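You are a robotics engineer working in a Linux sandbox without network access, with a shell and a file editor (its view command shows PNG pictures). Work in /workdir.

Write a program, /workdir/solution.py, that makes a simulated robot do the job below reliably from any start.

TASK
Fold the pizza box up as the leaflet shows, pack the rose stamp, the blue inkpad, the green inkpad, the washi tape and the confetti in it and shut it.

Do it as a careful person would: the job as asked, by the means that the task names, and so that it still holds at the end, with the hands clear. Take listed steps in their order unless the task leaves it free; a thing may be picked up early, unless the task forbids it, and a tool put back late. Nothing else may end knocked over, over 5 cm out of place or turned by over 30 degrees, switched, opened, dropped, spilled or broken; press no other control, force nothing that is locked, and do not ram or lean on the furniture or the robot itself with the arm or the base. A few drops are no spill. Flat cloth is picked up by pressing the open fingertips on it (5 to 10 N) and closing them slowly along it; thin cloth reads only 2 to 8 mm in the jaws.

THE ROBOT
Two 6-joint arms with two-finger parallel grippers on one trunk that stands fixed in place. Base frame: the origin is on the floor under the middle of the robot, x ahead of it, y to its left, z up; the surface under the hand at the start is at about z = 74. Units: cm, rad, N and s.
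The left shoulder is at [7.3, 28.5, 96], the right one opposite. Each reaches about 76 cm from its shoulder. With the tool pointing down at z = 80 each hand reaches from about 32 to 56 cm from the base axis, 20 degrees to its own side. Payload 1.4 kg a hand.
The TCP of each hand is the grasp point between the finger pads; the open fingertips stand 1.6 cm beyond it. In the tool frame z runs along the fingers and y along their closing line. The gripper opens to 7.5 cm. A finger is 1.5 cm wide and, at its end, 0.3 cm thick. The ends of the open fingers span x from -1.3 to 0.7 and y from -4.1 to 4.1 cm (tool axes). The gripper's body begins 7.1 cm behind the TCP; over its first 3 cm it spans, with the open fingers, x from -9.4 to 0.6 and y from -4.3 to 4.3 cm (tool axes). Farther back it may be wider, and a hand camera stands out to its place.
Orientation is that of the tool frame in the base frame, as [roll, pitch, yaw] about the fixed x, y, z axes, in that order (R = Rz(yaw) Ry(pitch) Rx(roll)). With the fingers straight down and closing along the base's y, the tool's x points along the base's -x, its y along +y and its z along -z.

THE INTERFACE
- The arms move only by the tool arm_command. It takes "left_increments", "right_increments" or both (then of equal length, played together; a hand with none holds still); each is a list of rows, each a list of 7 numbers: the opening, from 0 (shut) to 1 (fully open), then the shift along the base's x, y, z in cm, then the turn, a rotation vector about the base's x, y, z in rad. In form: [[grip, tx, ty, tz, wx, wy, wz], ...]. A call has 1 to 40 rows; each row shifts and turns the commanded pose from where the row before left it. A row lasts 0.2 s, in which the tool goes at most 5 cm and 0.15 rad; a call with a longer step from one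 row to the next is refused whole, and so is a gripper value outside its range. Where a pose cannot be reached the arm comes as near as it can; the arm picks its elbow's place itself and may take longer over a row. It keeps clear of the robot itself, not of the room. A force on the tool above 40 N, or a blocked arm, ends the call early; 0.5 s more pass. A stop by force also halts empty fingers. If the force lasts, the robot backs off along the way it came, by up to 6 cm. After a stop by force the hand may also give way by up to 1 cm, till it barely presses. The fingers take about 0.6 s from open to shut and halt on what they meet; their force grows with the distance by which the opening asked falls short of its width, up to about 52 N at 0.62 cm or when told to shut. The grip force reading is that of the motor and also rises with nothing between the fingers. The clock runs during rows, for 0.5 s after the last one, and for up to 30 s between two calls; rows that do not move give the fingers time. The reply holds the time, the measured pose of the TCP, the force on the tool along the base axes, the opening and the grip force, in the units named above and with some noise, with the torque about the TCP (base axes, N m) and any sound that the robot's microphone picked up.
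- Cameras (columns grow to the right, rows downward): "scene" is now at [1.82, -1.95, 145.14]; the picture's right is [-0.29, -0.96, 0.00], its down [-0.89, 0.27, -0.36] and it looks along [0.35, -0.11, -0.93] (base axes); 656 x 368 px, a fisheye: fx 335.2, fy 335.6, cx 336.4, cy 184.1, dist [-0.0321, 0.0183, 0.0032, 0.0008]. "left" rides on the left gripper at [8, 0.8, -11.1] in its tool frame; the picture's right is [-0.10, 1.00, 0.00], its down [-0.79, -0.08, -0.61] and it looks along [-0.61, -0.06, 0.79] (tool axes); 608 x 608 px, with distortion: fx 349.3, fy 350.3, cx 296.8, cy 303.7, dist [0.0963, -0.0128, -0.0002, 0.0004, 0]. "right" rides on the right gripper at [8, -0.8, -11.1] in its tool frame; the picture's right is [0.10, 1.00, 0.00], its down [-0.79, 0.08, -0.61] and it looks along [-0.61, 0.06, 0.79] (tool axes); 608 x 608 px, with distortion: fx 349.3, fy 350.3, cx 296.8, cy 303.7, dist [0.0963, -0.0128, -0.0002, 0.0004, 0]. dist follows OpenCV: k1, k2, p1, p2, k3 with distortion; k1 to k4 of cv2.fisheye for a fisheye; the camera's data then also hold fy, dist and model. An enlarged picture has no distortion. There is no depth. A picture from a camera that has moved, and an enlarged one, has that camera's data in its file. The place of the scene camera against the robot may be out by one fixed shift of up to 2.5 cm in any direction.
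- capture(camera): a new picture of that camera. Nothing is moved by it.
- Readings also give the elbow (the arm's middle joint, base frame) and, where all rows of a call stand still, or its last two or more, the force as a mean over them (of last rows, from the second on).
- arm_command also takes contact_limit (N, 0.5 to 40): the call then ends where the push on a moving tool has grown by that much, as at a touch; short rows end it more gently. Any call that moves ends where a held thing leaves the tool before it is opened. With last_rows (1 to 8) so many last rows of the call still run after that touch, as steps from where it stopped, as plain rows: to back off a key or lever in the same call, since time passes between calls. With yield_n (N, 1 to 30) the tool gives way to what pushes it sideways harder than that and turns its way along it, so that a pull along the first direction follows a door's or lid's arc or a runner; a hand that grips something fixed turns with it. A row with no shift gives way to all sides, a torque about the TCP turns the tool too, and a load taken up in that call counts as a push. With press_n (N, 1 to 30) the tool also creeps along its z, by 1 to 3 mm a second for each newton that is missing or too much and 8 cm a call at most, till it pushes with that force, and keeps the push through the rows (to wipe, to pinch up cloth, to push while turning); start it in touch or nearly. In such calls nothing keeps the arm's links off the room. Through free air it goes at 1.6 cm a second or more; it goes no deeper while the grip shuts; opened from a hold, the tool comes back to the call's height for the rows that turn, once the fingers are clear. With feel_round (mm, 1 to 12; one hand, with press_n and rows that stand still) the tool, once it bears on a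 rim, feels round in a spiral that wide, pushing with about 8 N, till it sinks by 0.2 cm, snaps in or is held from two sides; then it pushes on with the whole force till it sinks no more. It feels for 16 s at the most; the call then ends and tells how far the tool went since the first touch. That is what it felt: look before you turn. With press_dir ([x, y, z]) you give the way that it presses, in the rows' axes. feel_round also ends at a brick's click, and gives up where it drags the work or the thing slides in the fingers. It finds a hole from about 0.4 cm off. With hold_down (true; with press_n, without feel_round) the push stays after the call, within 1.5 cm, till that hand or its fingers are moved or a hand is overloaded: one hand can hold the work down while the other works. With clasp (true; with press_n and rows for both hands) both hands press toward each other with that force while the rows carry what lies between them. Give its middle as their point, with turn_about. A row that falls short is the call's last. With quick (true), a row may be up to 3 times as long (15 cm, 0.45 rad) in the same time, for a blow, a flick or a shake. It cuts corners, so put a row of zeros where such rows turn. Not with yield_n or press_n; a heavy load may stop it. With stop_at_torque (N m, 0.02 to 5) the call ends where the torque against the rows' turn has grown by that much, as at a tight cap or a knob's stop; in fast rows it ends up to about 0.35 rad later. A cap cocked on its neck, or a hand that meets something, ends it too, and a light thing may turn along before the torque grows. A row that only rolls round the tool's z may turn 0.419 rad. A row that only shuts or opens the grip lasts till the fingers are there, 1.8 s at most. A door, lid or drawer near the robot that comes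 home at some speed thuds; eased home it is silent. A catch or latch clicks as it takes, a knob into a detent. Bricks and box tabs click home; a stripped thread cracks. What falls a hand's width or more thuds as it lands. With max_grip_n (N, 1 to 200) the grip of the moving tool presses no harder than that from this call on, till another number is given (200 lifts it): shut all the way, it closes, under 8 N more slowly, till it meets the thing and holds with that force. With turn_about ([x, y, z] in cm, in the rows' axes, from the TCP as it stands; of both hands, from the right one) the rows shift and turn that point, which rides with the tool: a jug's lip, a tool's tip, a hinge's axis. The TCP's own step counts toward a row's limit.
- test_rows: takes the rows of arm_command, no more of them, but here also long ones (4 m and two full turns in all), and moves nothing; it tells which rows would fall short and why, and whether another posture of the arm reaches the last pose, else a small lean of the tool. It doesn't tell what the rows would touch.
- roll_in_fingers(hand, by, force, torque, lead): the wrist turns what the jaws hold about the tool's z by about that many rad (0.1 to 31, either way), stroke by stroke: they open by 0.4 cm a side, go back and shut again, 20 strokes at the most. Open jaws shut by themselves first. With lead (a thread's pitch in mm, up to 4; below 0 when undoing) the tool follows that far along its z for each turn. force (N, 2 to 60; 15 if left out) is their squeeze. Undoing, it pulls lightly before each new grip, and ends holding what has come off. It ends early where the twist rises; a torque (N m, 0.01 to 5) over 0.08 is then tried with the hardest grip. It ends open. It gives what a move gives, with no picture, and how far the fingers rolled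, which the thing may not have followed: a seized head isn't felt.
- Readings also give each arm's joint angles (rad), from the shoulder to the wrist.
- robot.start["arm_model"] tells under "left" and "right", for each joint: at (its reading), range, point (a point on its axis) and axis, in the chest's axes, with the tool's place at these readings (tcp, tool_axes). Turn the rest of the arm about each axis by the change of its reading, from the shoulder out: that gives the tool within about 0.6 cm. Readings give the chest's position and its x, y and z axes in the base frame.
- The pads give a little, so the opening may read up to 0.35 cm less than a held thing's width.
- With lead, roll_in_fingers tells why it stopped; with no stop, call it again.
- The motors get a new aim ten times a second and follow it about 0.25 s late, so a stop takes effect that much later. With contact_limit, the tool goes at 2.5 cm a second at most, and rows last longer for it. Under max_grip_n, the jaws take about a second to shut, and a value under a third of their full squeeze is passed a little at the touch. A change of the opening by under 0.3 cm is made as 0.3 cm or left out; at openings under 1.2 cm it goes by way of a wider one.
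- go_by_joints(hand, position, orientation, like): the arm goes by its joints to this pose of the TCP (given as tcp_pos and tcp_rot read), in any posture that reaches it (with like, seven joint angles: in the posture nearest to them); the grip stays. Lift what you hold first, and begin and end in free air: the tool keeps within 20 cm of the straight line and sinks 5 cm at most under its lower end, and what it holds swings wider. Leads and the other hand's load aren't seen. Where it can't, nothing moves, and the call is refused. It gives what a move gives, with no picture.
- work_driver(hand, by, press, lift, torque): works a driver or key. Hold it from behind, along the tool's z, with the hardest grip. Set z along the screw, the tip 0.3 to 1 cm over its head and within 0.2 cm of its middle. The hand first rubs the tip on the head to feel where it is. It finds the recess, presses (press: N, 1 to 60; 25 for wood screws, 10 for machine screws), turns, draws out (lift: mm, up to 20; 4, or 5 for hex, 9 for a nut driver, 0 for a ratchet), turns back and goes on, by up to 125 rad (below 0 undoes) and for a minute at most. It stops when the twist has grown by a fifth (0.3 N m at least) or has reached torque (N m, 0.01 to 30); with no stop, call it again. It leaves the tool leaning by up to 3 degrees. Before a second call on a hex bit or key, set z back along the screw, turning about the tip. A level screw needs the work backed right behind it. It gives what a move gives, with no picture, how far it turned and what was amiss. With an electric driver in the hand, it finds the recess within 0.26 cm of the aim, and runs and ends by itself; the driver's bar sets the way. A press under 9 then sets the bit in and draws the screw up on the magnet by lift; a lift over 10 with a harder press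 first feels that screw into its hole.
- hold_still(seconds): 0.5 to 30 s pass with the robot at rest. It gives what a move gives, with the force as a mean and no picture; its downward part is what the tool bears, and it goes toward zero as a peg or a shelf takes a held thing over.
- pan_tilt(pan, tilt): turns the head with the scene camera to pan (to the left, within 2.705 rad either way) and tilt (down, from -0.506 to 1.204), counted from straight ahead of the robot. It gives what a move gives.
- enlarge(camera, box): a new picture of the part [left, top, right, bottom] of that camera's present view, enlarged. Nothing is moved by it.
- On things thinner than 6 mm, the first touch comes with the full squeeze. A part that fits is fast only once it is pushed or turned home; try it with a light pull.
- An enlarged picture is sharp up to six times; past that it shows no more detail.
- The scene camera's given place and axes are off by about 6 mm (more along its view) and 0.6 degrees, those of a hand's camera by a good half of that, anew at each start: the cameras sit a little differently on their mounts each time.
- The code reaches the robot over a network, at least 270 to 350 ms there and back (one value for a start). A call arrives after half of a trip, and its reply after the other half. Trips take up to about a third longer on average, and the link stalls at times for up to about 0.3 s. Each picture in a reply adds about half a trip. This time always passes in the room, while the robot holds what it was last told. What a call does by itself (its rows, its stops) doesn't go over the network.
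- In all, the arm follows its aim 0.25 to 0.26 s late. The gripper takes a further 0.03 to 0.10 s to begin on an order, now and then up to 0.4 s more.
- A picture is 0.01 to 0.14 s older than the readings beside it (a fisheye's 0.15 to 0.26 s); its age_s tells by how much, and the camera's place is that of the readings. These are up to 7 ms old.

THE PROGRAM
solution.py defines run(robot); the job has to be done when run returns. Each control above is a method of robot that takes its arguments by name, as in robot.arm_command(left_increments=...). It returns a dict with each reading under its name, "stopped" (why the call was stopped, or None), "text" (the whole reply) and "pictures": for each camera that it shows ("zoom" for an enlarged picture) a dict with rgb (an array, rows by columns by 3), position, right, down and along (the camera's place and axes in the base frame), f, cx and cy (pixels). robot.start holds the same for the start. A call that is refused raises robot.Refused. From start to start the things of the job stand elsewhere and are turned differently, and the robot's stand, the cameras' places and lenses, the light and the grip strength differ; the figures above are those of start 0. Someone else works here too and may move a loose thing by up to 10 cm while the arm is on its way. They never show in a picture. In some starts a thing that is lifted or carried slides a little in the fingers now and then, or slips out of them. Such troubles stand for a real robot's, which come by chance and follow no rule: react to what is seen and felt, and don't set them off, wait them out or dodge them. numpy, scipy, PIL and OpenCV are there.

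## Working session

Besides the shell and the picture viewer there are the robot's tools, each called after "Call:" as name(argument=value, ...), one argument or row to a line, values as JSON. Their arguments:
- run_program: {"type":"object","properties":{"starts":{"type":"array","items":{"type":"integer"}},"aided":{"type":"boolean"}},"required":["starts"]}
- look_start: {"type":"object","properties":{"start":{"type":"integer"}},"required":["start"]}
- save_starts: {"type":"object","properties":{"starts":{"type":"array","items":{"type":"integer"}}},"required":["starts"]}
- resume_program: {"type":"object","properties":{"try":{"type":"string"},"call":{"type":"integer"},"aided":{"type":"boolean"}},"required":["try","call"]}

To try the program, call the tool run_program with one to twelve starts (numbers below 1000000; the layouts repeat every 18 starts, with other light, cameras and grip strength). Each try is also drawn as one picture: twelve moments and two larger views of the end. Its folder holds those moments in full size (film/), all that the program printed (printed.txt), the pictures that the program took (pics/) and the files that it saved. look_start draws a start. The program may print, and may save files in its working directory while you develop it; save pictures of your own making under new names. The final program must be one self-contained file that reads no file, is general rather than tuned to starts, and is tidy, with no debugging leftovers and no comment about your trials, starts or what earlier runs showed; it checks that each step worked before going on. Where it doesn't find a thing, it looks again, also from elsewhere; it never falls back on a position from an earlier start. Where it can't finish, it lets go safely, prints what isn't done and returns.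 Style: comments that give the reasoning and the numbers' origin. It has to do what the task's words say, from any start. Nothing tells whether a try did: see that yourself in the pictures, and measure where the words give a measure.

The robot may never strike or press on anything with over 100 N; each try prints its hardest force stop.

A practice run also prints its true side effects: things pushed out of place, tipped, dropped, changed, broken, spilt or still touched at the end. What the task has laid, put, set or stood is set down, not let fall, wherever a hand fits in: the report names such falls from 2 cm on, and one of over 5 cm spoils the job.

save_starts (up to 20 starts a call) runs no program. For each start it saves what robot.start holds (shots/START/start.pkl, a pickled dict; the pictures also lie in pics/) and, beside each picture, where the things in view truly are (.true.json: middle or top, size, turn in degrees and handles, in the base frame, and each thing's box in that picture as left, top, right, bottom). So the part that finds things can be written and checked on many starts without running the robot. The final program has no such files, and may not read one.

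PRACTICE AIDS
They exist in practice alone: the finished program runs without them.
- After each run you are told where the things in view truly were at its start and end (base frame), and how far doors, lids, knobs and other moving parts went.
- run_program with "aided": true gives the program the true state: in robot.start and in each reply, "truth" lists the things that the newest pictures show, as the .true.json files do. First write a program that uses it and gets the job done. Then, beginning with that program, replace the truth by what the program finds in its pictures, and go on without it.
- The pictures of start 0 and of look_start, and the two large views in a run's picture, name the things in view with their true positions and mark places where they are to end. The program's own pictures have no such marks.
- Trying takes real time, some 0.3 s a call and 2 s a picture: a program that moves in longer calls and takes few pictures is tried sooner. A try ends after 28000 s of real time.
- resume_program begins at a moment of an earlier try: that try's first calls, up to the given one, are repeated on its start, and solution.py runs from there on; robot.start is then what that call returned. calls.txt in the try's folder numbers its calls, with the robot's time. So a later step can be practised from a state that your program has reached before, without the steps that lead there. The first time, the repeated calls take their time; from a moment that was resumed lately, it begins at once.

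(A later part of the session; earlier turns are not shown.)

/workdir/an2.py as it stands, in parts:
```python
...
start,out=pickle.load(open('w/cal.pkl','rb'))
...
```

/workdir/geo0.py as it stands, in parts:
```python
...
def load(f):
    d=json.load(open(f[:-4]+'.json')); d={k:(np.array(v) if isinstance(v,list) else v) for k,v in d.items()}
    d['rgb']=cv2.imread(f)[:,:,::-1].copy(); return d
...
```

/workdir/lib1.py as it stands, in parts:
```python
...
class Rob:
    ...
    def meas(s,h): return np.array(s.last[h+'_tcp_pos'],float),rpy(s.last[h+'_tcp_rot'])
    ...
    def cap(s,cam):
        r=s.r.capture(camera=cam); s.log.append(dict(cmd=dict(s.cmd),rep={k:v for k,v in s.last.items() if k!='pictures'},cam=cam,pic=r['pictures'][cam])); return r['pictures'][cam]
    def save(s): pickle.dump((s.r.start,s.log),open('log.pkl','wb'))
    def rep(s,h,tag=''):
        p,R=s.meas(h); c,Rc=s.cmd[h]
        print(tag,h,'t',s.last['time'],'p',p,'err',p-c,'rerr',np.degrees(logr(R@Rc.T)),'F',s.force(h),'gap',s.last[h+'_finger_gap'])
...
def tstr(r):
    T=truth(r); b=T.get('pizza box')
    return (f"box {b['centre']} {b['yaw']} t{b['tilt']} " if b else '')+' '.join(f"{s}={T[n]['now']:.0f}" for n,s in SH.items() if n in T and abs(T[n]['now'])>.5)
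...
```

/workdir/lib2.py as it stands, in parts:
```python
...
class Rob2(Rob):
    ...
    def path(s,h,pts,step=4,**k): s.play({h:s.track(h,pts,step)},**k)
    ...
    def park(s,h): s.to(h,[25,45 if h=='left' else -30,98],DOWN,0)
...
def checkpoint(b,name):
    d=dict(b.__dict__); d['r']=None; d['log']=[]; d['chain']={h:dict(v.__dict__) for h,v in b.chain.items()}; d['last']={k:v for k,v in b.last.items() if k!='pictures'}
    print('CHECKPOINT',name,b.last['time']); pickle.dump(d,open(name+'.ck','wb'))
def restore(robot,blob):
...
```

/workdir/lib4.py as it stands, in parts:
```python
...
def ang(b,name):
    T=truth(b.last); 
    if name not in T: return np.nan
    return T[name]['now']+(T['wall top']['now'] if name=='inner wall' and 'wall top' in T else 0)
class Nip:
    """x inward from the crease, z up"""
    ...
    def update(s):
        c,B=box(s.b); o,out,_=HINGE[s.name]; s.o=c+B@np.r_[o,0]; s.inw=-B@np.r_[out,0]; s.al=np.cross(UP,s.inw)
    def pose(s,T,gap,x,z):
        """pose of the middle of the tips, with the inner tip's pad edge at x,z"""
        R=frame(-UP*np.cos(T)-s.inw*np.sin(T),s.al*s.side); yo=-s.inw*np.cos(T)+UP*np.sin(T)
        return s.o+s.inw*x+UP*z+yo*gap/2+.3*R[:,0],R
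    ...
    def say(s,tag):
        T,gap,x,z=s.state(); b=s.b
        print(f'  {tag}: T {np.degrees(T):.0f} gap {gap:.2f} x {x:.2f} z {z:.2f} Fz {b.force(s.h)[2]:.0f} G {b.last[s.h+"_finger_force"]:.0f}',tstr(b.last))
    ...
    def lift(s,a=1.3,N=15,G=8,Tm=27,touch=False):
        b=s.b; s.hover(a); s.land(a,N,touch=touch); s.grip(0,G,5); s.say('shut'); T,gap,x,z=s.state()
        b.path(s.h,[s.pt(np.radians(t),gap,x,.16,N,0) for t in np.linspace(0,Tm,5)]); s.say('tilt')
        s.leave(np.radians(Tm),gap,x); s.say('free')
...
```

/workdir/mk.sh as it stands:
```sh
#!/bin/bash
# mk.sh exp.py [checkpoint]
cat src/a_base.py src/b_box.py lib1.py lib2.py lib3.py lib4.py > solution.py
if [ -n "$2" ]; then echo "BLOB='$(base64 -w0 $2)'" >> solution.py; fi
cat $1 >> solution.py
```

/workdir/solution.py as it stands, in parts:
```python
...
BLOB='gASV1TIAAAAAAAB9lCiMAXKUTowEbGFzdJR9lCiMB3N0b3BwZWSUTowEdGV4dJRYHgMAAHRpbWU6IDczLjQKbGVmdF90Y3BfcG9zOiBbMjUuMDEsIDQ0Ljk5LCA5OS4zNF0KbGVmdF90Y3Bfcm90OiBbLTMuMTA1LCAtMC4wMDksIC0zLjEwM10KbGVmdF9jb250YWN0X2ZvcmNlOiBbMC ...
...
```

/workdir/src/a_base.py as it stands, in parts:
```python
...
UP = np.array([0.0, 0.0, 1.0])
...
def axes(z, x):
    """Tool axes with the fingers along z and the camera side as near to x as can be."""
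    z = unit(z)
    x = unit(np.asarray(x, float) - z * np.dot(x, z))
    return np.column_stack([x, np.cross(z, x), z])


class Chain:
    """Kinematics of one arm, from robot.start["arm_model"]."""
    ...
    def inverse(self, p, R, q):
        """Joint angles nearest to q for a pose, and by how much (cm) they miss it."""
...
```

```bash
cd /workdir; cat > an7.py <<'E'
import pickle,json,glob,sys
exec(open('src/a_base.py').read())
st=pickle.load(open('shots/0/start.pkl','rb'))
def rng(ch,p,d):
    # max lean of the tool's top toward d, any camera side; margin on joints
    best=None
    for side in (1,-1):
        q=np.array([0,.5,1.2,1.,1.57,0]); ok=[]
        for T in np.radians(np.arange(-70,71,5)):
            R=axes(-UP*np.cos(T)-d*np.sin(T),np.cross(UP,d)*side)
            q1,m=ch.inverse(p-1.6*R[:,2],R,np.array([0,.7,1.2,.8,1.57,0]))
            if m<.1 and (q1>ch.low+[.1,.1,.3,.1,.1,.1]).all() and (q1<ch.high-.08).all(): ok.append(int(round(np.degrees(T))))
        if ok and (best is None or len(ok)>len(best)): best=ok
    return f'{best[0]:4d}..{best[-1]:3d}' if best else '    --   '
for h in ('left',):
    ch=Chain(st,h)
    for nm,d in (('+x',np.array([1.,0,0])),('+y',np.array([0,1.,0]))):
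        print(h,'top toward',nm); xs=range(20,56,5); print('     ',*[f'{x:9d}' for x in xs])
        for y in range(50,-21,-10): print(f'{y:4d} ',*[rng(ch,np.array([x,y,76.]),d) for x in xs])
E
python3 an7.py
```

```text
left top toward +x
             20        25        30        35        40        45        50        55
  50   -70.. 55  -70.. 45  -70.. 40  -70.. 30  -70.. 20  -70.. 15  -70.. 10  -70..  0
  40   -70.. 60  -70.. 50  -60.. 45  -60.. 35  -60.. 30  -65.. 20  -65.. 15  -70..  5
  30   -70.. 65  -15.. 55  -25.. 45  -40.. 40  -50.. 30  -55.. 25  -60.. 15  -70..  5
  20   -70.. 60  -70.. 50  -60.. 45  -60.. 35  -60.. 30  -65.. 20  -65.. 15  -70..  5
  10   -70.. 55  -70.. 45  -70.. 40  -70.. 30  -70.. 20  -70.. 15  -70.. 10  -70..  0
   0   -70.. 45  -70.. 40  -70.. 30  -70.. 20  -70.. 10  -70..  0  -70..-10  -70..-20
 -10   -70.. 30  -70.. 20  -70.. 10  -70..  0  -70..-15  -70..-25  -70..-35  -70..-45
 -20      --        --     -70..-55  -70..-60  -70..-65     --        --        --   
left top toward +y
             20        25        30        35        40        45        50        55
  50   -70.. 50  -70.. 45  -70.. 40  -70.. 35  -70.. 30  -70.. 20  -70..  5  -70..-35
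  40   -70.. 65  -70.. 65  -70.. 60  -70.. 55  -70.. 50  -70.. 40  -70.. 25  -35..-20
  30   -70.. 70  -70.. 70  -70.. 70  -70.. 70  -65.. 65  -60.. 60  -50.. 50     --   
  20   -65.. 70  -65.. 70  -60.. 70  -55.. 70  -50.. 70  -40.. 70  -25.. 70   20.. 35
  10   -50.. 70  -45.. 70  -40.. 70  -35.. 70  -30.. 70  -20.. 70   -5.. 70   35.. 70
   0   -30.. 65  -30.. 70  -25.. 70  -20.. 70  -10.. 70    0.. 70   20.. 70   50.. 70
 -10   -15.. 70  -15.. 70  -10.. 70    0.. 70   10.. 70   20.. 70   40.. 70   70.. 70
 -20     0.. 70    0.. 70   15.. 70   20.. 70   30.. 70   45.. 70   70.. 70     --   
```

```bash
cd /workdir; cat >> lib4.py <<'E'
    def out(s,T,gap,x,z,g=None,F=(0,0)):
        """row with the outer tip's pad edge at x,z; F=(inward, up) on that tip"""
        tip,R=s.pose(T,gap,x+gap*np.cos(T),z-gap*np.sin(T)); Fw=F[0]*s.inw+F[1]*UP; yo=-s.inw*np.cos(T)+UP*np.sin(T)
        return tip,R,(gap/7.5 if g is None else g),np.r_[Fw,np.cross(yo*gap/2,Fw)]
    def fold(s,th0,top=165,T0=-20,Tm=45,move=None):
        b=s.b; r=np.radians; L=s.L
        hh=min(2.0,(L*np.sin(r(th0))-.2)/np.cos(r(T0)))
        def P(th,T,gap,back=0,g=None,F=(0,0)):
            th,T=r(th),r(T); x=-L*np.cos(th)-hh*np.sin(T)-back*np.cos(T); z=L*np.sin(th)+.08-hh*np.cos(T)+max(0,back*np.sin(T))
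            return s.out(T,gap,x,z,g,F)
        p=P(th0,T0,6,1); b.path(s.h,[(p[0]+5*UP,)+p[1:]],kw=dict(max_grip_n=200)); b.cap(s.h); s.update()
        b.path(s.h,[P(th0,T0,6,1),P(th0,T0,hh/np.tan(r(th0-T0))+.8,.2)],step=1.5); s.say('astride')
        pts=[]
        for psi in np.linspace(th0-T0,62,4)[:4 if th0-T0<62 else 0]: pts.append(P(psi+T0,T0,hh/np.tan(r(psi))+.2))
        b.path(s.h,pts+[P(78+T0,T0,.5,g=0),P(90+T0,T0,.16,g=0)],step=1,hold=3); s.say('pinched')
        b.path(s.h,[P(90+T,T,.16,g=0) for T in np.linspace(T0,0,3)[1:]]); s.say('90')
        if move is not None:
            s.o=s.o+move; b.path(s.h,[P(90,0,.16,g=0)],step=1.5); s.say('moved')
        b.path(s.h,[P(90+T,T,.16,g=0,F=(0,-1)) for T in np.linspace(0,Tm,5)[1:]]); s.say('over')
        rad=L-hh
        def Q(th,T,gap,f=0): return s.out(r(T),gap,-rad*np.cos(r(th))-.1*np.sin(r(th)),.08+rad*np.sin(r(th))-.1*np.cos(r(th)),F=(0,-f))
        b.path(s.h,[Q(92+Tm,Tm,1.3,5),Q(150,25,2.2,6)]); s.say('press1')
        b.path(s.h,[Q(top,5,3,7)],hold=2); s.say('press2'); b.cap(s.h)
        b.path(s.h,[Q(150,3,3.5,3),Q(130,0,4),Q(110,0,4),Q(90,0,4),Q(65,0,4)],step=1.5); s.say('back')
        p=Q(65,0,4); b.path(s.h,[(p[0]+5*UP,)+p[1:]]); s.say('free')
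E
cat > e8.py <<'E'
def run(robot):
    b=restore(robot,BLOB); b.local['left'][2]=-.3
    b.park('right')
    for name in ['left side','right side']:
        n=Nip(b,'left',name)
        for k in range(4):
            print(name,'lift',k); n.lift(touch=k==0,Tm=22 if k==0 else 33 if name=='left side' else 45)
            if ang(b,name)>17: break
        print('fold'); n.fold(ang(b,name),T0=-30 if name=='left side' else -12,move=np.array([-6.5,3,0]) if name=='left side' else None,Tm=42)
    print(tstr(robot.hold_still(seconds=20)))
    checkpoint(b,'sides')
    b.save()
E
./mk.sh e8.py runs/008_start16/cal.ck
```

```text
(no output)
```

Call:
resume_program(
  try="runs/008_start16",
  call=30,
  aided=true,
)

```text
start 16: the program ran to its end; ended at 283 s after 90 calls; force stops 0; side effects: none; picture: runs/014_start16/film.png
truly, at the start (base frame, cm): pizza box middle [42.8, 14.5, 74.1], turned 0.0 degrees; rose stamp middle [49.5, -10.6, 75.4], turned -85.0 degrees; blue inkpad middle [56.7, -10.4, 75.3], turned -94.0 degrees; green inkpad middle [56.7, -17.6, 75.3], turned -86.0 degrees; washi tape middle [49.5, -17.7, 75.3], turned -90.0 degrees; confetti middle [42.3, -14.0, 75.4], turned -90.0 degrees; pizza box left front ear middle [32.2, 4.8, 74.1], turned to -0.0 degrees (shut 90.0, open 0.0); pizza box left side middle [32.1, 14.5, 74.1], turned to -0.0 degrees (shut 90.0, open 0.0); pizza box front wall middle [42.8, 4.8, 74.1], turned to -0.0 degrees (shut 90.0, open 0.0); pizza box wall top middle [42.8, 2.0, 74.1], turned to -0.0 degrees (shut 90.0, open 0.0); pizza box inner wall middle [42.8, -0.8, 74.1], turned to -0.0 degrees (shut 90.0, open 0.0); pizza box left back ear middle [32.2, 24.1, 74.1], turned to 0.0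 degrees (shut 90.0, open 0.0); pizza box back wall middle [42.8, 24.1, 74.1], turned to -0.0 degrees (shut 90.0, open 0.0); pizza box right front ear middle [53.5, 4.8, 74.1], turned to -0.0 degrees (shut 90.0, open 0.0); pizza box right side middle [53.6, 14.5, 74.1], turned to -0.0 degrees (shut 90.0, open 0.0); pizza box left lid wing middle [33.2, 33.7, 74.1], turned to 0.0 degrees (shut 90.0, open 0.0)
truly, at the end (base frame, cm): pizza box middle [41.4, 13.5, 74.1], turned -1.0 degrees; rose stamp middle [49.5, -10.6, 75.4], turned -85.0 degrees; pizza box inside top [41.4, 13.7, 74.2], turned -1.0 degrees; blue inkpad middle [56.7, -10.4, 75.3], turned -94.0 degrees; green inkpad middle [56.7, -17.6, 75.3], turned -86.0 degrees; washi tape middle [49.5, -17.7, 75.3], turned -90.0 degrees; confetti middle [42.3, -14.0, 75.4], turned -90.0 degrees; pizza box right side middle [51.0, 13.4, 76.3], turned to 55.7 degrees (shut 90.0, open 0.0); pizza box right front ear middle [50.8, 3.7, 76.2], turned to -0.1 degrees (shut 90.0, open 0.0); pizza box right back ear middle [51.1, 23.0, 76.2], turned to 0.3 degrees (shut 90.0, open 0.0); pizza box front wall middle [41.2, 3.9, 74.1], turned to 0.0 degrees (shut 90.0, open 0.0); pizza box back wall middle [41.5, 23.2, 74.1], turned to 0.0 degrees (shut 90.0, open 0.0); pizza box wall top middle [41.2, 1.0, 74.1], turned to -0.0 degrees (shut 90.0, open 0.0); pizza box leaflet middle [74.8, 18.3, 87.3], turned -99.0 degrees; pizza box right lid wing middle [51.3, 32.6, 74.2], turned to 0.9 degrees (shut 90.0, open 0.0); pizza box inner wall middle [41.2, -1.8, 74.1], turned to -0.0 degrees (shut 90.0, open 0.0)
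truly, parts that move: pizza box left front ear turns from 90 (shut) to 0 (open) degrees: -0 at the start, -0.2 to 0.1 on the way, -0.2 at the end; pizza box left side turns from 90 (shut) to 0 (open) degrees: -0 at the start, -0 to 50 on the way, 17.2 at the end; pizza box front wall turns from 90 (shut) to 0 (open) degrees: -0 at the start, -0 to 0.7 on the way, 0 at the end; pizza box wall top turns from 90 (shut) to 0 (open) degrees: -0 at the start, -0 to -0 on the way, -0 at the end; pizza box inner wall turns from 90 (shut) to 0 (open) degrees: -0 at the start, -0 to -0 on the way, -0 at the end; pizza box left back ear turns from 90 (shut) to 0 (open) degrees: 0 at the start, 0 to 0.3 on the way, 0.1 at the end; pizza box back wall turns from 90 (shut) to 0 (open) degrees: -0 at the start, -0.7 to 2.3 on the way, 0 at the end; pizza box right front ear turns from 90 (shut) to 0 (open) degrees: -0 at the start, -0.1 to 0.3 on the way, -0.1 at the end
7 RS=4 BW=1 RW=1
NOTE ['stopped in row 5 (left hand): the arm was blocked (hand on something outside); the commanded pose is now the measured one']
  tilt: T 43 gap 0.00 x -2.44 z 0.90 Fz -2 G 30 box [46.1, 14.2, 74.1] 0.0 t0 LS=17 RS=9 RW=1
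  free: T 21 gap 7.50 x -0.89 z 6.45 Fz -1 G 0 box [46.0, 14.0, 74.1] -1.0 t0 LS=17 RS=9 RW=1
right side lift 3
  shut: T -2 gap 5.91 x 0.56 z -0.04 Fz 16 G 12 box [46.0, 14.0, 74.1] -1.0 t0 LS=17 RS=10 RW=1
NOTE ['stopped in row 5 (left hand): the arm was blocked (hand on something outside); the commanded pose is now the measured one']
  tilt: T 46 gap 3.99 x -0.85 z 1.17 Fz 0 G 0 box [46.0, 13.8, 74.1] -1.0 t0 LS=17 RS=28 RW=1
  free: T 18 gap 7.47 x 2.12 z 5.48 Fz -0 G 0 box [45.8, 13.6, 74.1] -1.0 t0 LS=17 RS=28 RW=1
fold
unreachable left [56.31 13.52 80.95] 4.52 [0.22 1.48 0.03 1.54 1.53 1.77]
clipped left [ 0.    0.    0.27 -0.04  0.    0.  ]
NOTE ['left hand out of reach, approached as far as the arm can: row 4 (row 4: joint 4 at its end (1 is at the shoulder); short by 0.8 cm and 0.035 rad)']
unreachable left [56.01 13.22 75.95] 4.22 [0.23 1.38 0.43 1.4  1.53 1.78]
unreachable left [56.61 13.21 75.65] 3.97 [0.22 1.38 0.43 1.39 1.53 1.78]
  astride: T -2 gap 3.18 x -1.20 z 1.20 Fz -0 G 1 box [45.3, 13.6, 74.1] -1.0 t0 LS=17 RS=36 FW=1 RW=1
unreachable left [56.71 13.21 75.59] 3.93 [0.22 1.38 0.43 1.38 1.53 1.78]
unreachable left [56.62 13.21 76.09] 4.15 [0.22 1.37 0.43 1.39 1.53 1.78]
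unreachable left [56.42 13.21 76.56] 4.4 [0.23 1.37 0.43 1.39 1.53 1.78]
unreachable left [56.11 13.22 76.98] 4.67 [0.23 1.36 0.43 1.4  1.53 1.78]
unreachable left [55.27 13.23 77.66] 5.34 [0.23 1.34 0.43 1.42 1.53 1.78]
unreachable left [54.4  13.25 77.96] 5.92 [0.23 1.33 0.43 1.46 1.53 1.78]
  pinched: T -5 gap 0.24 x -1.16 z 3.03 Fz 0 G 6 box [46.3, 13.2, 74.3] -1.0 t1 LS=17 RS=83 BW=-1 RW=1
  90: T 2 gap 0.27 x -0.64 z 3.67 Fz 0 G 6 box [44.9, 13.4, 74.1] -1.0 t0 LS=17 RS=88 FW=1 RW=1
  over: T 41 gap 0.24 x 2.33 z 1.74 Fz -1 G 6 box [45.1, 13.4, 74.2] -1.0 t0 LS=17 RS=130 RW=1
  press1: T 24 gap 2.19 x 5.09 z -0.08 Fz 3 G 1 box [42.9, 13.6, 74.1] -2.0 t0 LS=17 RS=112 LW=1 RW=1
  press2: T 7 gap 3.00 x 5.62 z 0.00 Fz 4 G 0 box [42.4, 13.6, 74.1] -2.0 t0 LS=17 RS=88 LW=1 RW=1
  back: T 1 gap 4.02 x 2.20 z 3.08 Fz -1 G 0 box [41.4, 13.5, 74.1] -1.0 t0 LS=17 RS=56 RW=1
  free: T 1 gap 4.02 x 2.18 z 7.51 Fz -1 G 0 box [41.4, 13.5, 74.1] -1.0 t0 LS=17 RS=56 RW=1
box [41.4, 13.5, 74.1] -1.0 t0 LS=17 RS=56 RW=1
CHECKPOINT sides 261.8
```

```bash
cd /workdir; cat $(ls -d runs/* | tail -1)/printed.txt | head -30
```

```text
left side [(np.float64(0.204920258704063), 1), (np.float64(0.3847775801060085), -1)]
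left side lift 0
  local [ 0.    0.   -0.41]
  shut: T -1 gap 6.12 x 0.39 z 0.06 Fz 16 G 7 box [42.4, 14.4, 74.1] 0.0 t0 
  tilt: T 20 gap 3.54 x 0.12 z 0.36 Fz 16 G 0 box [42.3, 14.3, 74.1] 0.0 t0 LS=4
  free: T 11 gap 7.50 x 0.51 z 6.86 Fz -1 G 0 box [42.5, 14.4, 74.1] 0.0 t0 LS=4
left side lift 1
  shut: T -1 gap 5.70 x 0.15 z 0.06 Fz 16 G 11 box [42.3, 14.3, 74.1] 0.0 t0 LS=4
  tilt: T 31 gap 3.93 x 0.37 z 0.47 Fz 15 G 0 box [42.4, 14.2, 74.1] 0.0 t0 LS=12
  free: T 17 gap 7.47 x 0.10 z 6.79 Fz 0 G 0 box [42.6, 14.2, 74.1] 0.0 t0 LS=12
left side lift 2
  shut: T -1 gap 5.52 x -0.04 z 0.09 Fz 14 G 7 box [42.3, 14.1, 74.1] 0.0 t0 LS=12
  tilt: T 32 gap 4.89 x 0.17 z 0.43 Fz 17 G 5 box [42.5, 14.1, 74.1] 0.0 t0 LS=47
  free: T 17 gap 7.44 x -0.03 z 6.87 Fz -1 G 0 box [42.6, 14.2, 74.1] 0.0 t0 LS=22
fold
  astride: T -31 gap 2.34 x -1.45 z 1.79 Fz 2 G 0 box [43.1, 14.3, 74.7] 1.0 t4 LS=9 BW=1
  pinched: T -30 gap 0.00 x -1.60 z 2.69 Fz -1 G 39 box [43.0, 14.3, 74.1] 1.0 t0 LS=17 LW=1
  90: T -0 gap 0.00 x 0.04 z 3.39 Fz 0 G 39 box [43.0, 14.3, 74.1] 1.0 t0 LS=17 LW=1
  moved: T 0 gap 0.00 x 0.10 z 3.26 Fz -0 G 40 box [43.0, 14.3, 74.1] 1.0 t0 LS=17 LW=1
  over: T 41 gap 0.00 x 2.50 z 2.08 Fz 1 G 39 box [43.0, 14.3, 74.1] 1.0 t0 LS=17 LW=1
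  press1: T 27 gap 2.19 x 3.76 z 0.50 Fz 3 G 0 box [44.0, 14.4, 75.2] 2.0 t8 LS=8 BW=2 LW=1
  press2: T 10 gap 2.97 x 3.65 z 0.24 Fz 5 G 0 box [44.0, 14.4, 75.2] 2.0 t8 LS=8 BW=2 LW=1
  back: T 1 gap 3.99 x 2.43 z 2.69 Fz -1 G 0 box [45.4, 14.2, 74.1] -1.0 t0 LS=16 LW=1
  free: T 0 gap 3.99 x 2.50 z 7.57 Fz -2 G 0 box [45.4, 14.2, 74.1] -1.0 t0 LS=16 LW=1
right side [(np.float64(0.3662627962311181), 1), (np.float64(5.0911760305996605), -1)]
right side lift 0
  local [ 0.    0.   -0.76]
  shut: T -2 gap 6.60 x 1.08 z -0.03 Fz 15 G 7 box [45.5, 14.2, 74.1] -1.0 t0 LS=16
  tilt: T 20 gap 5.37 x 1.35 z -0.17 Fz 15 G 0 box [45.4, 14.3, 74.1] -1.0 t0 LS=16 RS=4
  free: T 12 gap 7.47 x 1.10 z 7.39 Fz -0 G 0 box [45.7, 14.3, 74.1] -1.0 t0 LS=16 RS=4
```

```bash
cd /workdir; tail -3 runs/014_start16/calls.txt; python3 - <<'E'
s=open('lib4.py').read()
s+='''
    def P(s,th,T,gap,hh,back=0,g=None,F=(0,0),up=0):
        th,T=np.radians(th),np.radians(T); L=s.L
        x=-L*np.cos(th)-(hh-up)*np.sin(T)-back*np.cos(T); z=L*np.sin(th)+.08-(hh-up)*np.cos(T)+back*np.sin(T)
        return s.out(T,gap,x,max(z,.25),g,F)
    def pinch(s,th0,T0,G=40):
        b=s.b; r=np.radians
        hh=s.hh=min(2.0,(s.L*np.sin(r(th0))-.3)/np.cos(r(T0)))
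        b.path(s.h,[s.P(th0,T0,6,hh,1,up=hh+2.5)],kw=dict(max_grip_n=G)); b.cap(s.h); s.update()
        b.path(s.h,[s.P(th0,T0,6,hh,1,up=hh+.5),s.P(th0,T0,6,hh,1),s.P(th0,T0,hh/np.tan(r(th0-T0))+1.2,hh,.4)],step=1.5); s.say('astride')
        pts=[s.P(psi+T0,T0,hh/np.tan(r(psi))+.2,hh) for psi in np.linspace(th0-T0,62,4)[:4 if th0-T0<62 else 0]]
        b.path(s.h,pts+[s.P(78+T0,T0,.5,hh,g=0),s.P(90+T0,T0,.16,hh,g=0)],step=1,hold=3); s.say('pinched'); s.T=T0
    def tilt(s,T,hold=0):
        n=int(abs(T-s.T)//10+1); s.b.path(s.h,[s.P(90+t,t,.16,s.hh,g=0) for t in np.linspace(s.T,T,n+1)[1:]],hold=hold); s.T=T; s.say('tilt')
    def release(s,away=True):
        s.b.path(s.h,[s.P(90+s.T,s.T,4,s.hh,2)],hold=2); s.say('open')
        if away: s.b.path(s.h,[s.P(90+s.T,s.T,4,s.hh,2,up=5)]); s.say('away')
'''
open('lib4.py','w').write(s)
E
cat > e9.py <<'E'
def run(robot):
    b=restore(robot,BLOB); b.cap('left')
    n=Nip(b,'left','right side',side=1)
    n.pinch(ang(b,n.name),0); n.o=n.o+[-5.5,4,0]; n.tilt(0); 
    for T,dw in [(20,0),(40,0),(58,0),(58,15)]:
        n.tilt(T)
        if dw: b.last=robot.hold_still(seconds=dw)
        n.tilt(-10); n.release(); n.update()
        n.pinch(ang(b,n.name),-5)
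    n.release()
    b.last=robot.hold_still(seconds=20); print(tstr(b.last))
    b.local['left'][2]=-.4
    n=Nip(b,'left','left side',side=1)
    n.pinch(ang(b,n.name),-30); n.tilt(0); n.tilt(45); n.tilt(-15); n.release()
    checkpoint(b,'sides')
    b.save()
E
./mk.sh e9.py runs/014_start16/sides.ck
```

```text
118 260.6 s arm_command
119 261.8 s arm_command
120 282.7 s hold_still
```

Call:
resume_program(
  try="runs/014_start16",
  call=119,
  aided=true,
)

```text
start 16: the program ran to its end; ended at 396 s after 51 calls; force stops 0; side effects: none; picture: runs/015_start16/film.png
truly, at the start (base frame, cm): pizza box middle [42.8, 14.5, 74.1], turned 0.0 degrees; rose stamp middle [49.5, -10.6, 75.4], turned -85.0 degrees; blue inkpad middle [56.7, -10.4, 75.3], turned -94.0 degrees; green inkpad middle [56.7, -17.6, 75.3], turned -86.0 degrees; washi tape middle [49.5, -17.7, 75.3], turned -90.0 degrees; confetti middle [42.3, -14.0, 75.4], turned -90.0 degrees; pizza box left front ear middle [32.2, 4.8, 74.1], turned to -0.0 degrees (shut 90.0, open 0.0); pizza box left side middle [32.1, 14.5, 74.1], turned to -0.0 degrees (shut 90.0, open 0.0); pizza box front wall middle [42.8, 4.8, 74.1], turned to -0.0 degrees (shut 90.0, open 0.0); pizza box wall top middle [42.8, 2.0, 74.1], turned to -0.0 degrees (shut 90.0, open 0.0); pizza box inner wall middle [42.8, -0.8, 74.1], turned to -0.0 degrees (shut 90.0, open 0.0); pizza box left back ear middle [32.2, 24.1, 74.1], turned to 0.0 degrees (shut 90.0, open 0.0); pizza box back wall middle [42.8, 24.1, 74.1], turned to -0.0 degrees (shut 90.0, open 0.0); pizza box right front ear middle [53.5, 4.8, 74.1], turned to -0.0 degrees (shut 90.0, open 0.0); pizza box right side middle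 [53.6, 14.5, 74.1], turned to -0.0 degrees (shut 90.0, open 0.0); pizza box left lid wing middle [33.2, 33.7, 74.1], turned to 0.0 degrees (shut 90.0, open 0.0)
truly, at the end (base frame, cm): pizza box middle [38.2, 17.9, 74.1], turned 1.0 degrees; rose stamp middle [49.5, -10.6, 75.4], turned -85.0 degrees; pizza box inside top [38.2, 18.1, 74.2], turned 1.0 degrees; blue inkpad middle [56.7, -10.4, 75.3], turned -94.0 degrees; green inkpad middle [56.7, -17.6, 75.3], turned -86.0 degrees; washi tape middle [49.5, -17.7, 75.3], turned -90.0 degrees; confetti middle [42.3, -14.0, 75.4], turned -90.0 degrees; pizza box left side middle [29.3, 17.8, 76.6], turned to 72.2 degrees (shut 90.0, open 0.0); pizza box left front ear middle [29.4, 8.1, 76.6], turned to -0.2 degrees (shut 90.0, open 0.0); pizza box left back ear middle [29.1, 27.4, 76.6], turned to -0.1 degrees (shut 90.0, open 0.0); pizza box front wall middle [38.4, 8.3, 74.1], turned to 0.1 degrees (shut 90.0, open 0.0); pizza box back wall middle [38.0, 27.6, 74.1], turned to 0.0 degrees (shut 90.0, open 0.0); pizza box wall top middle [38.4, 5.4, 74.1], turned to -0.0 degrees (shut 90.0, open 0.0); pizza box right side middle [46.5, 18.1, 76.7], turned to 86.8 degrees (shut 90.0, open 0.0); pizza box inner wall middle [38.5, 2.6, 74.1], turned to -0.0 degrees (shut 90.0, open 0.0); pizza box right front ear middle [47.0, 8.4, 76.7], turned to -7.7 degrees (shut 90.0, open 0.0)
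truly, parts that move: pizza box left front ear turns from 90 (shut) to 0 (open) degrees: -0 at the start, -0.2 to 0.1 on the way, -0.2 at the end; pizza box left side turns from 90 (shut) to 0 (open) degrees: -0 at the start, -0 to 132.9 on the way, 72.2 at the end; pizza box front wall turns from 90 (shut) to 0 (open) degrees: -0 at the start, -0 to 0.8 on the way, 0.1 at the end; pizza box wall top turns from 90 (shut) to 0 (open) degrees: -0 at the start, -0 to -0 on the way, -0 at the end; pizza box inner wall turns from 90 (shut) to 0 (open) degrees: -0 at the start, -0 to -0 on the way, -0 at the end; pizza box left back ear turns from 90 (shut) to 0 (open) degrees: 0 at the start, -0.1 to 0.3 on the way, -0.1 at the end; pizza box back wall turns from 90 (shut) to 0 (open) degrees: -0 at the start, -0.7 to 2.3 on the way, 0 at the end; pizza box right front ear turns from 90 (shut) to 0 (open) degrees: -0 at the start, -18.8 to 0.3 on the way, -7.7 at the end
, 74.1] -1.0 t0 LS=17 RS=78 RFE=-1 RBE=-1 FW=1 LW=1 RW=1
  away: T -9 gap 4.05 x 0.24 z 7.98 Fz -2 G 0 box [37.3, 17.2, 74.1] -1.0 t0 LS=17 RS=78 RFE=-1 RBE=-1 FW=1 RW=1
  astride: T -3 gap 1.44 x -0.64 z 3.37 Fz -1 G 0 box [37.3, 17.2, 74.1] -1.0 t0 LS=17 RS=78 RFE=-1 RBE=-1 FW=1 RW=1
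  pinched: T -4 gap 0.18 x -0.84 z 3.38 Fz -0 G 51 box [38.0, 17.2, 74.1] -1.0 t0 LS=17 RS=87 RFE=-1 RBE=-1 LW=1 RW=1
  tilt: T 61 gap 0.21 x 1.92 z 2.40 Fz 3 G 51 box [38.3, 17.1, 74.6] 0.0 t4 LS=17 RS=144 RFE=-8 RBE=-8 BW=1 LW=1 RW=1
  tilt: T -8 gap 0.18 x -1.05 z 3.46 Fz 0 G 51 box [37.9, 17.1, 74.1] -1.0 t0 LS=17 RS=82 RFE=-8 RBE=-8 FW=1 LW=1 RW=1
  open: T -9 gap 3.96 x 0.76 z 3.67 Fz -0 G 0 box [37.9, 17.2, 74.1] -1.0 t0 LS=17 RS=82 RFE=-8 RBE=-8 FW=1 RW=1
  away: T -10 gap 3.96 x 0.25 z 7.82 Fz -2 G 0 box [37.9, 17.2, 74.1] -1.0 t0 LS=17 RS=82 RFE=-8 RBE=-8 FW=1 RW=1
  astride: T -3 gap 2.76 x 0.45 z 3.42 Fz 0 G 0 box [37.9, 17.2, 74.1] -1.0 t0 LS=17 RS=82 RFE=-8 RBE=-8 FW=1 RW=1
  pinched: T -3 gap 0.18 x -1.05 z 3.34 Fz 0 G 51 box [38.8, 17.1, 74.1] -1.0 t0 LS=17 RS=87 RFE=-8 RBE=-8 RW=1
  open: T -3 gap 3.96 x 0.87 z 3.45 Fz 0 G 0 box [38.8, 17.1, 74.1] -1.0 t0 LS=17 RS=87 RFE=-8 RBE=-8 RW=1
  away: T -4 gap 3.96 x 0.84 z 7.79 Fz -1 G 0 box [38.8, 17.1, 74.1] -1.0 t0 LS=17 RS=87 RFE=-8 RBE=-8 RW=1
box [38.8, 17.1, 74.1] -1.0 t0 LS=17 RS=87 RFE=-8 RBE=-8 RW=1
left side [(np.float64(0.20780195006122482), 1)]
  astride: T -29 gap 2.88 x -1.60 z 1.74 Fz 0 G 0 box [39.1, 17.1, 74.1] -1.0 t0 LS=18 RS=87 RFE=-8 RBE=-8 LW=1
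  pinched: T -31 gap 0.15 x -0.85 z 3.56 Fz -1 G 51 box [40.4, 16.8, 74.2] -1.0 t0 LS=56 RS=87 RFE=-8 RBE=-8 LW=1
  tilt: T -1 gap 0.15 x 1.24 z 4.42 Fz 4 G 51 box [40.4, 16.8, 74.1] -1.0 t0 LS=87 RS=87 RFE=-8 RBE=-8 LW=1
unreachable left [33.38 17.49 77.07] 2.62 [ 0.4   1.16  1.11  1.54  1.3  -1.29]
clipped left [ 0.    0.    0.   -0.05  0.    0.  ]
NOTE ['left hand out of reach, approached as far as the arm can: row 9 (row 9: joint 4 at its end (1 is at the shoulder); short by 0.8 cm and 0.017 rad)']
  tilt: T 36 gap 0.15 x 5.81 z 1.90 Fz 11 G 51 box [39.2, 17.2, 74.1] -1.0 t0 LS=133 RS=87 RFE=-8 RBE=-8 LW=1
  tilt: T -23 gap 0.69 x 2.52 z 3.29 Fz 15 G 51 box [38.0, 18.0, 74.1] 1.0 t0 LS=132 RS=87 RFE=-8 RBE=-8 LW=1
  open: T -19 gap 3.99 x 2.54 z 2.19 Fz 3 G 0 box [38.2, 17.9, 74.1] 1.0 t0 LS=72 RS=87 RFE=-8 RBE=-8 LW=1
  away: T -18 gap 3.99 x 0.89 z 6.17 Fz -2 G 0 box [38.2, 17.9, 74.1] 1.0 t0 LS=72 RS=87 RFE=-8 RBE=-8 LW=1
CHECKPOINT sides 395.5
```

```bash
cd /workdir; cat $(ls -d runs/* | tail -1)/printed.txt | head -22
```

```text
right side [(np.float64(0.37110322333611256), 1)]
  astride: T 1 gap 2.58 x -1.25 z 2.36 Fz -1 G 0 box [41.4, 13.5, 74.1] -1.0 t0 LS=17 RS=56 RW=1
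  pinched: T 1 gap 0.18 x -0.29 z 3.14 Fz -0 G 37 box [41.8, 13.7, 74.1] -1.0 t0 LS=17 RS=91 RW=1
  tilt: T 1 gap 0.18 x -0.21 z 3.17 Fz -2 G 37 box [36.1, 17.2, 74.2] -1.0 t0 LS=17 RS=90 LW=1 RW=1
  tilt: T 20 gap 0.18 x 0.93 z 2.92 Fz -3 G 37 box [36.2, 17.5, 74.3] -1.0 t1 LS=17 RS=109 LW=1 RW=1
  tilt: T -9 gap 0.18 x -0.80 z 3.33 Fz 0 G 37 box [36.3, 17.4, 74.3] -1.0 t1 LS=17 RS=81 FW=1 BW=-1 LW=1 RW=1
  open: T -9 gap 3.99 x 0.86 z 3.67 Fz -0 G 0 box [36.3, 17.4, 74.1] -1.0 t0 LS=17 RS=67 LW=1 RW=1
  away: T -9 gap 3.99 x 0.25 z 8.00 Fz -1 G 0 box [36.3, 17.4, 74.1] -1.0 t0 LS=17 RS=67 RW=1
  astride: T -4 gap 2.79 x -0.37 z 3.23 Fz 2 G 0 box [36.3, 17.4, 74.1] -1.0 t0 LS=17 RS=67 RW=1
  pinched: T -4 gap 0.18 x -0.91 z 3.43 Fz 0 G 38 box [37.0, 17.4, 74.1] -1.0 t0 LS=17 RS=87 LW=1 RW=1
  tilt: T 41 gap 0.18 x 1.66 z 2.56 Fz 1 G 38 box [37.1, 17.4, 74.4] -1.0 t1 LS=17 RS=130 LW=1 RW=1
  tilt: T -9 gap 0.18 x -0.90 z 3.47 Fz 1 G 38 box [36.8, 17.3, 74.1] -1.0 t0 LS=17 RS=82 LW=1 RW=1
  open: T -9 gap 3.99 x 0.86 z 3.74 Fz 0 G 0 box [36.8, 17.3, 74.1] -1.0 t0 LS=17 RS=70 LW=1 RW=1
  away: T -9 gap 3.99 x 0.23 z 8.03 Fz -1 G 0 box [36.8, 17.3, 74.1] -1.0 t0 LS=17 RS=70 RW=1
  astride: T -4 gap 1.74 x -0.65 z 3.28 Fz -1 G 0 box [36.8, 17.3, 74.1] -1.0 t0 LS=17 RS=70 RW=1
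  pinched: T -4 gap 0.15 x -0.46 z 3.51 Fz 2 G 51 box [37.0, 17.3, 74.2] -1.0 t0 LS=17 RS=86 LW=1 RW=1
  tilt: T 60 gap 0.21 x 2.05 z 2.45 Fz 7 G 51 box [37.8, 17.2, 74.6] -1.0 t3 LS=17 RS=144 RFE=-7 RBE=-7 BW=1 LW=1 RW=1
  tilt: T -8 gap 0.15 x -0.95 z 3.58 Fz 0 G 50 box [37.3, 17.2, 74.1] -1.0 t0 LS=17 RS=82 RFE=-1 RBE=-1 FW=1 LW=1 RW=1
  open: T -8 gap 4.05 x 0.81 z 3.78 Fz -0 G 0 box [37.3, 17.2, 74.1] -1.0 t0 LS=17 RS=78 RFE=-1 RBE=-1 FW=1 LW=1 RW=1
  away: T -9 gap 4.05 x 0.24 z 7.98 Fz -2 G 0 box [37.3, 17.2, 74.1] -1.0 t0 LS=17 RS=78 RFE=-1 RBE=-1 FW=1 RW=1
  astride: T -3 gap 1.44 x -0.64 z 3.37 Fz -1 G 0 box [37.3, 17.2, 74.1] -1.0 t0 LS=17 RS=78 RFE=-1 RBE=-1 FW=1 RW=1
  pinched: T -4 gap 0.18 x -0.84 z 3.38 Fz -0 G 51 box [38.0, 17.2, 74.1] -1.0 t0 LS=17 RS=87 RFE=-1 RBE=-1 LW=1 RW=1
```

```bash
cd /workdir; tail -2 runs/015_start16/calls.txt; cat >> lib4.py <<'E'
def resync(b,h):
    p,R=b.meas(h); b.last=b.r.go_by_joints(hand=h,position=[float(x) for x in p+UP*.5],orientation=[float(x) for x in b.last[h+'_tcp_rot']]); b.cmd[h]=(p+UP*.5,R); b.rep(h,'resync')
E
cat > e9.py <<'E'
def run(robot):
    b=restore(robot,BLOB); resync(b,'left'); b.cap('left')
    n=Nip(b,'left','left side',side=1)
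    n.pinch(ang(b,n.name),-5)
    for T,dw in [(25,0),(25,0),(25,5),(25,15),(25,30),(25,30)]:
        n.tilt(T)
        if dw: b.last=robot.hold_still(seconds=dw)
        print('dwell',dw); n.release(False); n.tilt(0) if 0 else None
        b.path('left',[n.P(90,0,7,n.hh,3.5)],hold=1); n.say('FREE'); n.update()
        b.path('left',[n.P(90,0,7,n.hh,3.5),n.P(90,0,.16,n.hh,g=0)],hold=4); n.T=0
    n.release()
    b.last=robot.hold_still(seconds=30); print(tstr(b.last))
    checkpoint(b,'sides')
    b.save()
E
./mk.sh e9.py runs/015_start16/sides.ck
```

```text
169 394.2 s arm_command
170 395.5 s arm_command
```

Call:
resume_program(
  try="runs/015_start16",
  call=170,
  aided=true,
)

```text
start 16: the program ran to its end; ended at 578 s after 37 calls; force stops 0; side effects: none; picture: runs/016_start16/film.png
truly, at the start (base frame, cm): pizza box middle [42.8, 14.5, 74.1], turned 0.0 degrees; rose stamp middle [49.5, -10.6, 75.4], turned -85.0 degrees; blue inkpad middle [56.7, -10.4, 75.3], turned -94.0 degrees; green inkpad middle [56.7, -17.6, 75.3], turned -86.0 degrees; washi tape middle [49.5, -17.7, 75.3], turned -90.0 degrees; confetti middle [42.3, -14.0, 75.4], turned -90.0 degrees; pizza box left front ear middle [32.2, 4.8, 74.1], turned to -0.0 degrees (shut 90.0, open 0.0); pizza box left side middle [32.1, 14.5, 74.1], turned to -0.0 degrees (shut 90.0, open 0.0); pizza box front wall middle [42.8, 4.8, 74.1], turned to -0.0 degrees (shut 90.0, open 0.0); pizza box wall top middle [42.8, 2.0, 74.1], turned to -0.0 degrees (shut 90.0, open 0.0); pizza box inner wall middle [42.8, -0.8, 74.1], turned to -0.0 degrees (shut 90.0, open 0.0); pizza box left back ear middle [32.2, 24.1, 74.1], turned to 0.0 degrees (shut 90.0, open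 0.0); pizza box back wall middle [42.8, 24.1, 74.1], turned to -0.0 degrees (shut 90.0, open 0.0); pizza box right front ear middle [53.5, 4.8, 74.1], turned to -0.0 degrees (shut 90.0, open 0.0); pizza box right side middle [53.6, 14.5, 74.1], turned to -0.0 degrees (shut 90.0, open 0.0); pizza box left lid wing middle [33.2, 33.7, 74.1], turned to 0.0 degrees (shut 90.0, open 0.0)
truly, at the end (base frame, cm): pizza box middle [45.5, 19.3, 74.1], turned 7.0 degrees; rose stamp middle [49.5, -10.6, 75.4], turned -85.0 degrees; pizza box inside top [45.5, 19.5, 74.2], turned 7.0 degrees; blue inkpad middle [56.7, -10.4, 75.3], turned -94.0 degrees; green inkpad middle [56.7, -17.6, 75.3], turned -86.0 degrees; washi tape middle [49.5, -17.7, 75.3], turned -90.0 degrees; confetti middle [42.3, -14.0, 75.4], turned -90.0 degrees; pizza box left side middle [36.6, 18.3, 76.6], turned to 72.2 degrees (shut 90.0, open 0.0); pizza box left back ear middle [35.5, 27.8, 76.6], turned to -0.0 degrees (shut 90.0, open 0.0); pizza box left front ear middle [37.8, 8.6, 76.6], turned to -0.2 degrees (shut 90.0, open 0.0); pizza box back wall middle [44.3, 28.9, 74.1], turned to 0.0 degrees (shut 90.0, open 0.0); pizza box front wall middle [46.6, 9.7, 74.1], turned to -0.0 degrees (shut 90.0, open 0.0); pizza box wall top middle [47.0, 6.9, 74.1], turned to 0.0 degrees (shut 90.0, open 0.0); pizza box right side middle [53.8, 20.3, 76.7], turned to 85.5 degrees (shut 90.0, open 0.0); pizza box inner wall middle [47.3, 4.1, 74.1], turned to -0.0 degrees (shut 90.0, open 0.0); pizza box right back ear middle [53.0, 29.8, 76.6], turned to -7.6 degrees (shut 90.0, open 0.0)
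truly, parts that move: pizza box left front ear turns from 90 (shut) to 0 (open) degrees: -0 at the start, -0.2 to -0 on the way, -0.2 at the end; pizza box left side turns from 90 (shut) to 0 (open) degrees: -0 at the start, -0 to 132.9 on the way, 72.2 at the end; pizza box front wall turns from 90 (shut) to 0 (open) degrees: -0 at the start, -0.1 to 0.8 on the way, -0 at the end; pizza box wall top turns from 90 (shut) to 0 (open) degrees: -0 at the start, -0 to -0 on the way, 0 at the end; pizza box inner wall turns from 90 (shut) to 0 (open) degrees: -0 at the start, -0 to -0 on the way, -0 at the end; pizza box left back ear turns from 90 (shut) to 0 (open) degrees: 0 at the start, -0.1 to 0 on the way, -0 at the end; pizza box back wall turns from 90 (shut) to 0 (open) degrees: -0 at the start, -0.7 to 0.8 on the way, 0 at the end; pizza box right front ear turns from 90 (shut) to 0 (open) degrees: -0 at the start, -18.8 to -0 on the way, -7.7 at the end
resync left t 396.6 p [29.08 17.2  81.24] err [-0.01  0.03 -0.21] rerr [0.12 0.05 0.11] F [-0.2  0.1 -1.8] gap 3.99
left side [(np.float64(0.20486124401109373), 1)]
  astride: T -5 gap 2.04 x -0.06 z 2.98 Fz -2 G 0 box [38.2, 17.9, 74.1] 1.0 t0 LS=72 RS=87 LW=1
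  pinched: T -5 gap 0.15 x -0.25 z 3.22 Fz 1 G 51 box [38.2, 17.9, 74.2] 1.0 t0 LS=84 RS=87 LW=1
  tilt: T 24 gap 0.15 x 1.55 z 3.17 Fz 2 G 51 box [38.4, 17.9, 74.1] 1.0 t0 LS=113 RS=87 RBE=-8
dwell 0
  open: T 25 gap 3.96 x 3.31 z 2.35 Fz 0 G 0 box [39.4, 18.0, 74.1] 2.0 t0 LS=82 RS=87 RBE=-8
  FREE: T 0 gap 7.02 x 3.46 z 3.07 Fz -1 G 0 box [39.4, 18.0, 74.1] 2.0 t0 LS=72 RS=87 LW=1
  tilt: T 24 gap 0.15 x 1.76 z 3.40 Fz 1 G 51 box [39.8, 18.1, 74.1] 2.0 t0 LS=113 RS=86 RBE=-8
dwell 0
  open: T 24 gap 3.96 x 3.48 z 2.64 Fz 1 G 0 box [40.6, 18.3, 74.1] 3.0 t0 LS=82 RS=86 RBE=-8
  FREE: T 0 gap 6.96 x 3.37 z 3.09 Fz 0 G 0 box [40.6, 18.3, 74.1] 3.0 t0 LS=72 RS=86 LW=1
  tilt: T 24 gap 0.15 x 1.68 z 3.37 Fz 2 G 51 box [40.9, 18.3, 74.1] 3.0 t0 LS=113 RS=86 RBE=-8
dwell 5
  open: T 24 gap 3.96 x 3.30 z 2.44 Fz 1 G 0 box [41.8, 18.5, 74.1] 4.0 t0 LS=81 RS=86 RBE=-8
  FREE: T 0 gap 6.96 x 3.37 z 3.14 Fz -1 G 0 box [41.8, 18.5, 74.1] 4.0 t0 LS=72 RS=86 LW=1
  tilt: T 24 gap 0.15 x 1.69 z 3.41 Fz 1 G 51 box [42.1, 18.5, 74.1] 4.0 t0 LS=113 RS=86 RBE=-8
dwell 15
  open: T 24 gap 3.96 x 3.44 z 2.64 Fz 1 G 0 box [42.9, 18.6, 74.1] 5.0 t0 LS=83 RS=86 RBE=-8
  FREE: T 0 gap 6.96 x 3.43 z 3.09 Fz -1 G 0 box [42.9, 18.6, 74.1] 5.0 t0 LS=72 RS=86 LW=1
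  tilt: T 24 gap 0.18 x 1.76 z 3.46 Fz 2 G 51 box [43.2, 18.7, 74.1] 5.0 t0 LS=113 RS=86 RBE=-8
dwell 30
  open: T 24 gap 3.96 x 3.35 z 2.66 Fz 1 G 0 box [44.0, 18.9, 74.1] 6.0 t0 LS=82 RS=86 RBE=-8
  FREE: T 0 gap 6.96 x 3.47 z 3.18 Fz 2 G 0 box [44.0, 18.9, 74.1] 6.0 t0 LS=72 RS=86 LW=1
  tilt: T 24 gap 0.18 x 1.89 z 3.51 Fz 3 G 51 box [44.4, 19.1, 74.1] 6.0 t0 LS=113 RS=86 RBE=-8
dwell 30
  open: T 24 gap 3.96 x 3.26 z 2.60 Fz 1 G 0 box [44.9, 19.3, 74.1] 7.0 t0 LS=82 RS=86 RBE=-8
  FREE: T 0 gap 6.96 x 3.41 z 3.12 Fz -1 G 0 box [45.0, 19.3, 74.1] 7.0 t0 LS=72 RS=86 LW=1
  open: T -1 gap 3.96 x 2.26 z 3.44 Fz 1 G 0 box [45.5, 19.3, 74.1] 7.0 t0 LS=72 RS=86 RBE=-8
  away: T -0 gap 3.96 x 2.10 z 8.08 Fz -2 G 0 box [45.5, 19.3, 74.1] 7.0 t0 LS=72 RS=86 RBE=-8
box [45.5, 19.3, 74.1] 7.0 t0 LS=72 RS=86 RBE=-8
CHECKPOINT sides 577.7
```

```bash
cd /workdir; cat $(ls -d runs/* | tail -1)/printed.txt | cut -c1-110| head -14
```

```text
resync left t 396.6 p [29.08 17.2  81.24] err [-0.01  0.03 -0.21] rerr [0.12 0.05 0.11] F [-0.2  0.1 -1.8] gap
left side [(np.float64(0.20486124401109373), 1)]
  astride: T -5 gap 2.04 x -0.06 z 2.98 Fz -2 G 0 box [38.2, 17.9, 74.1] 1.0 t0 LS=72 RS=87 LW=1
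  pinched: T -5 gap 0.15 x -0.25 z 3.22 Fz 1 G 51 box [38.2, 17.9, 74.2] 1.0 t0 LS=84 RS=87 LW=1
  tilt: T 24 gap 0.15 x 1.55 z 3.17 Fz 2 G 51 box [38.4, 17.9, 74.1] 1.0 t0 LS=113 RS=87 RBE=-8
dwell 0
  open: T 25 gap 3.96 x 3.31 z 2.35 Fz 0 G 0 box [39.4, 18.0, 74.1] 2.0 t0 LS=82 RS=87 RBE=-8
  FREE: T 0 gap 7.02 x 3.46 z 3.07 Fz -1 G 0 box [39.4, 18.0, 74.1] 2.0 t0 LS=72 RS=87 LW=1
  tilt: T 24 gap 0.15 x 1.76 z 3.40 Fz 1 G 51 box [39.8, 18.1, 74.1] 2.0 t0 LS=113 RS=86 RBE=-8
dwell 0
  open: T 24 gap 3.96 x 3.48 z 2.64 Fz 1 G 0 box [40.6, 18.3, 74.1] 3.0 t0 LS=82 RS=86 RBE=-8
  FREE: T 0 gap 6.96 x 3.37 z 3.09 Fz 0 G 0 box [40.6, 18.3, 74.1] 3.0 t0 LS=72 RS=86 LW=1
  tilt: T 24 gap 0.15 x 1.68 z 3.37 Fz 2 G 51 box [40.9, 18.3, 74.1] 3.0 t0 LS=113 RS=86 RBE=-8
dwell 5
```

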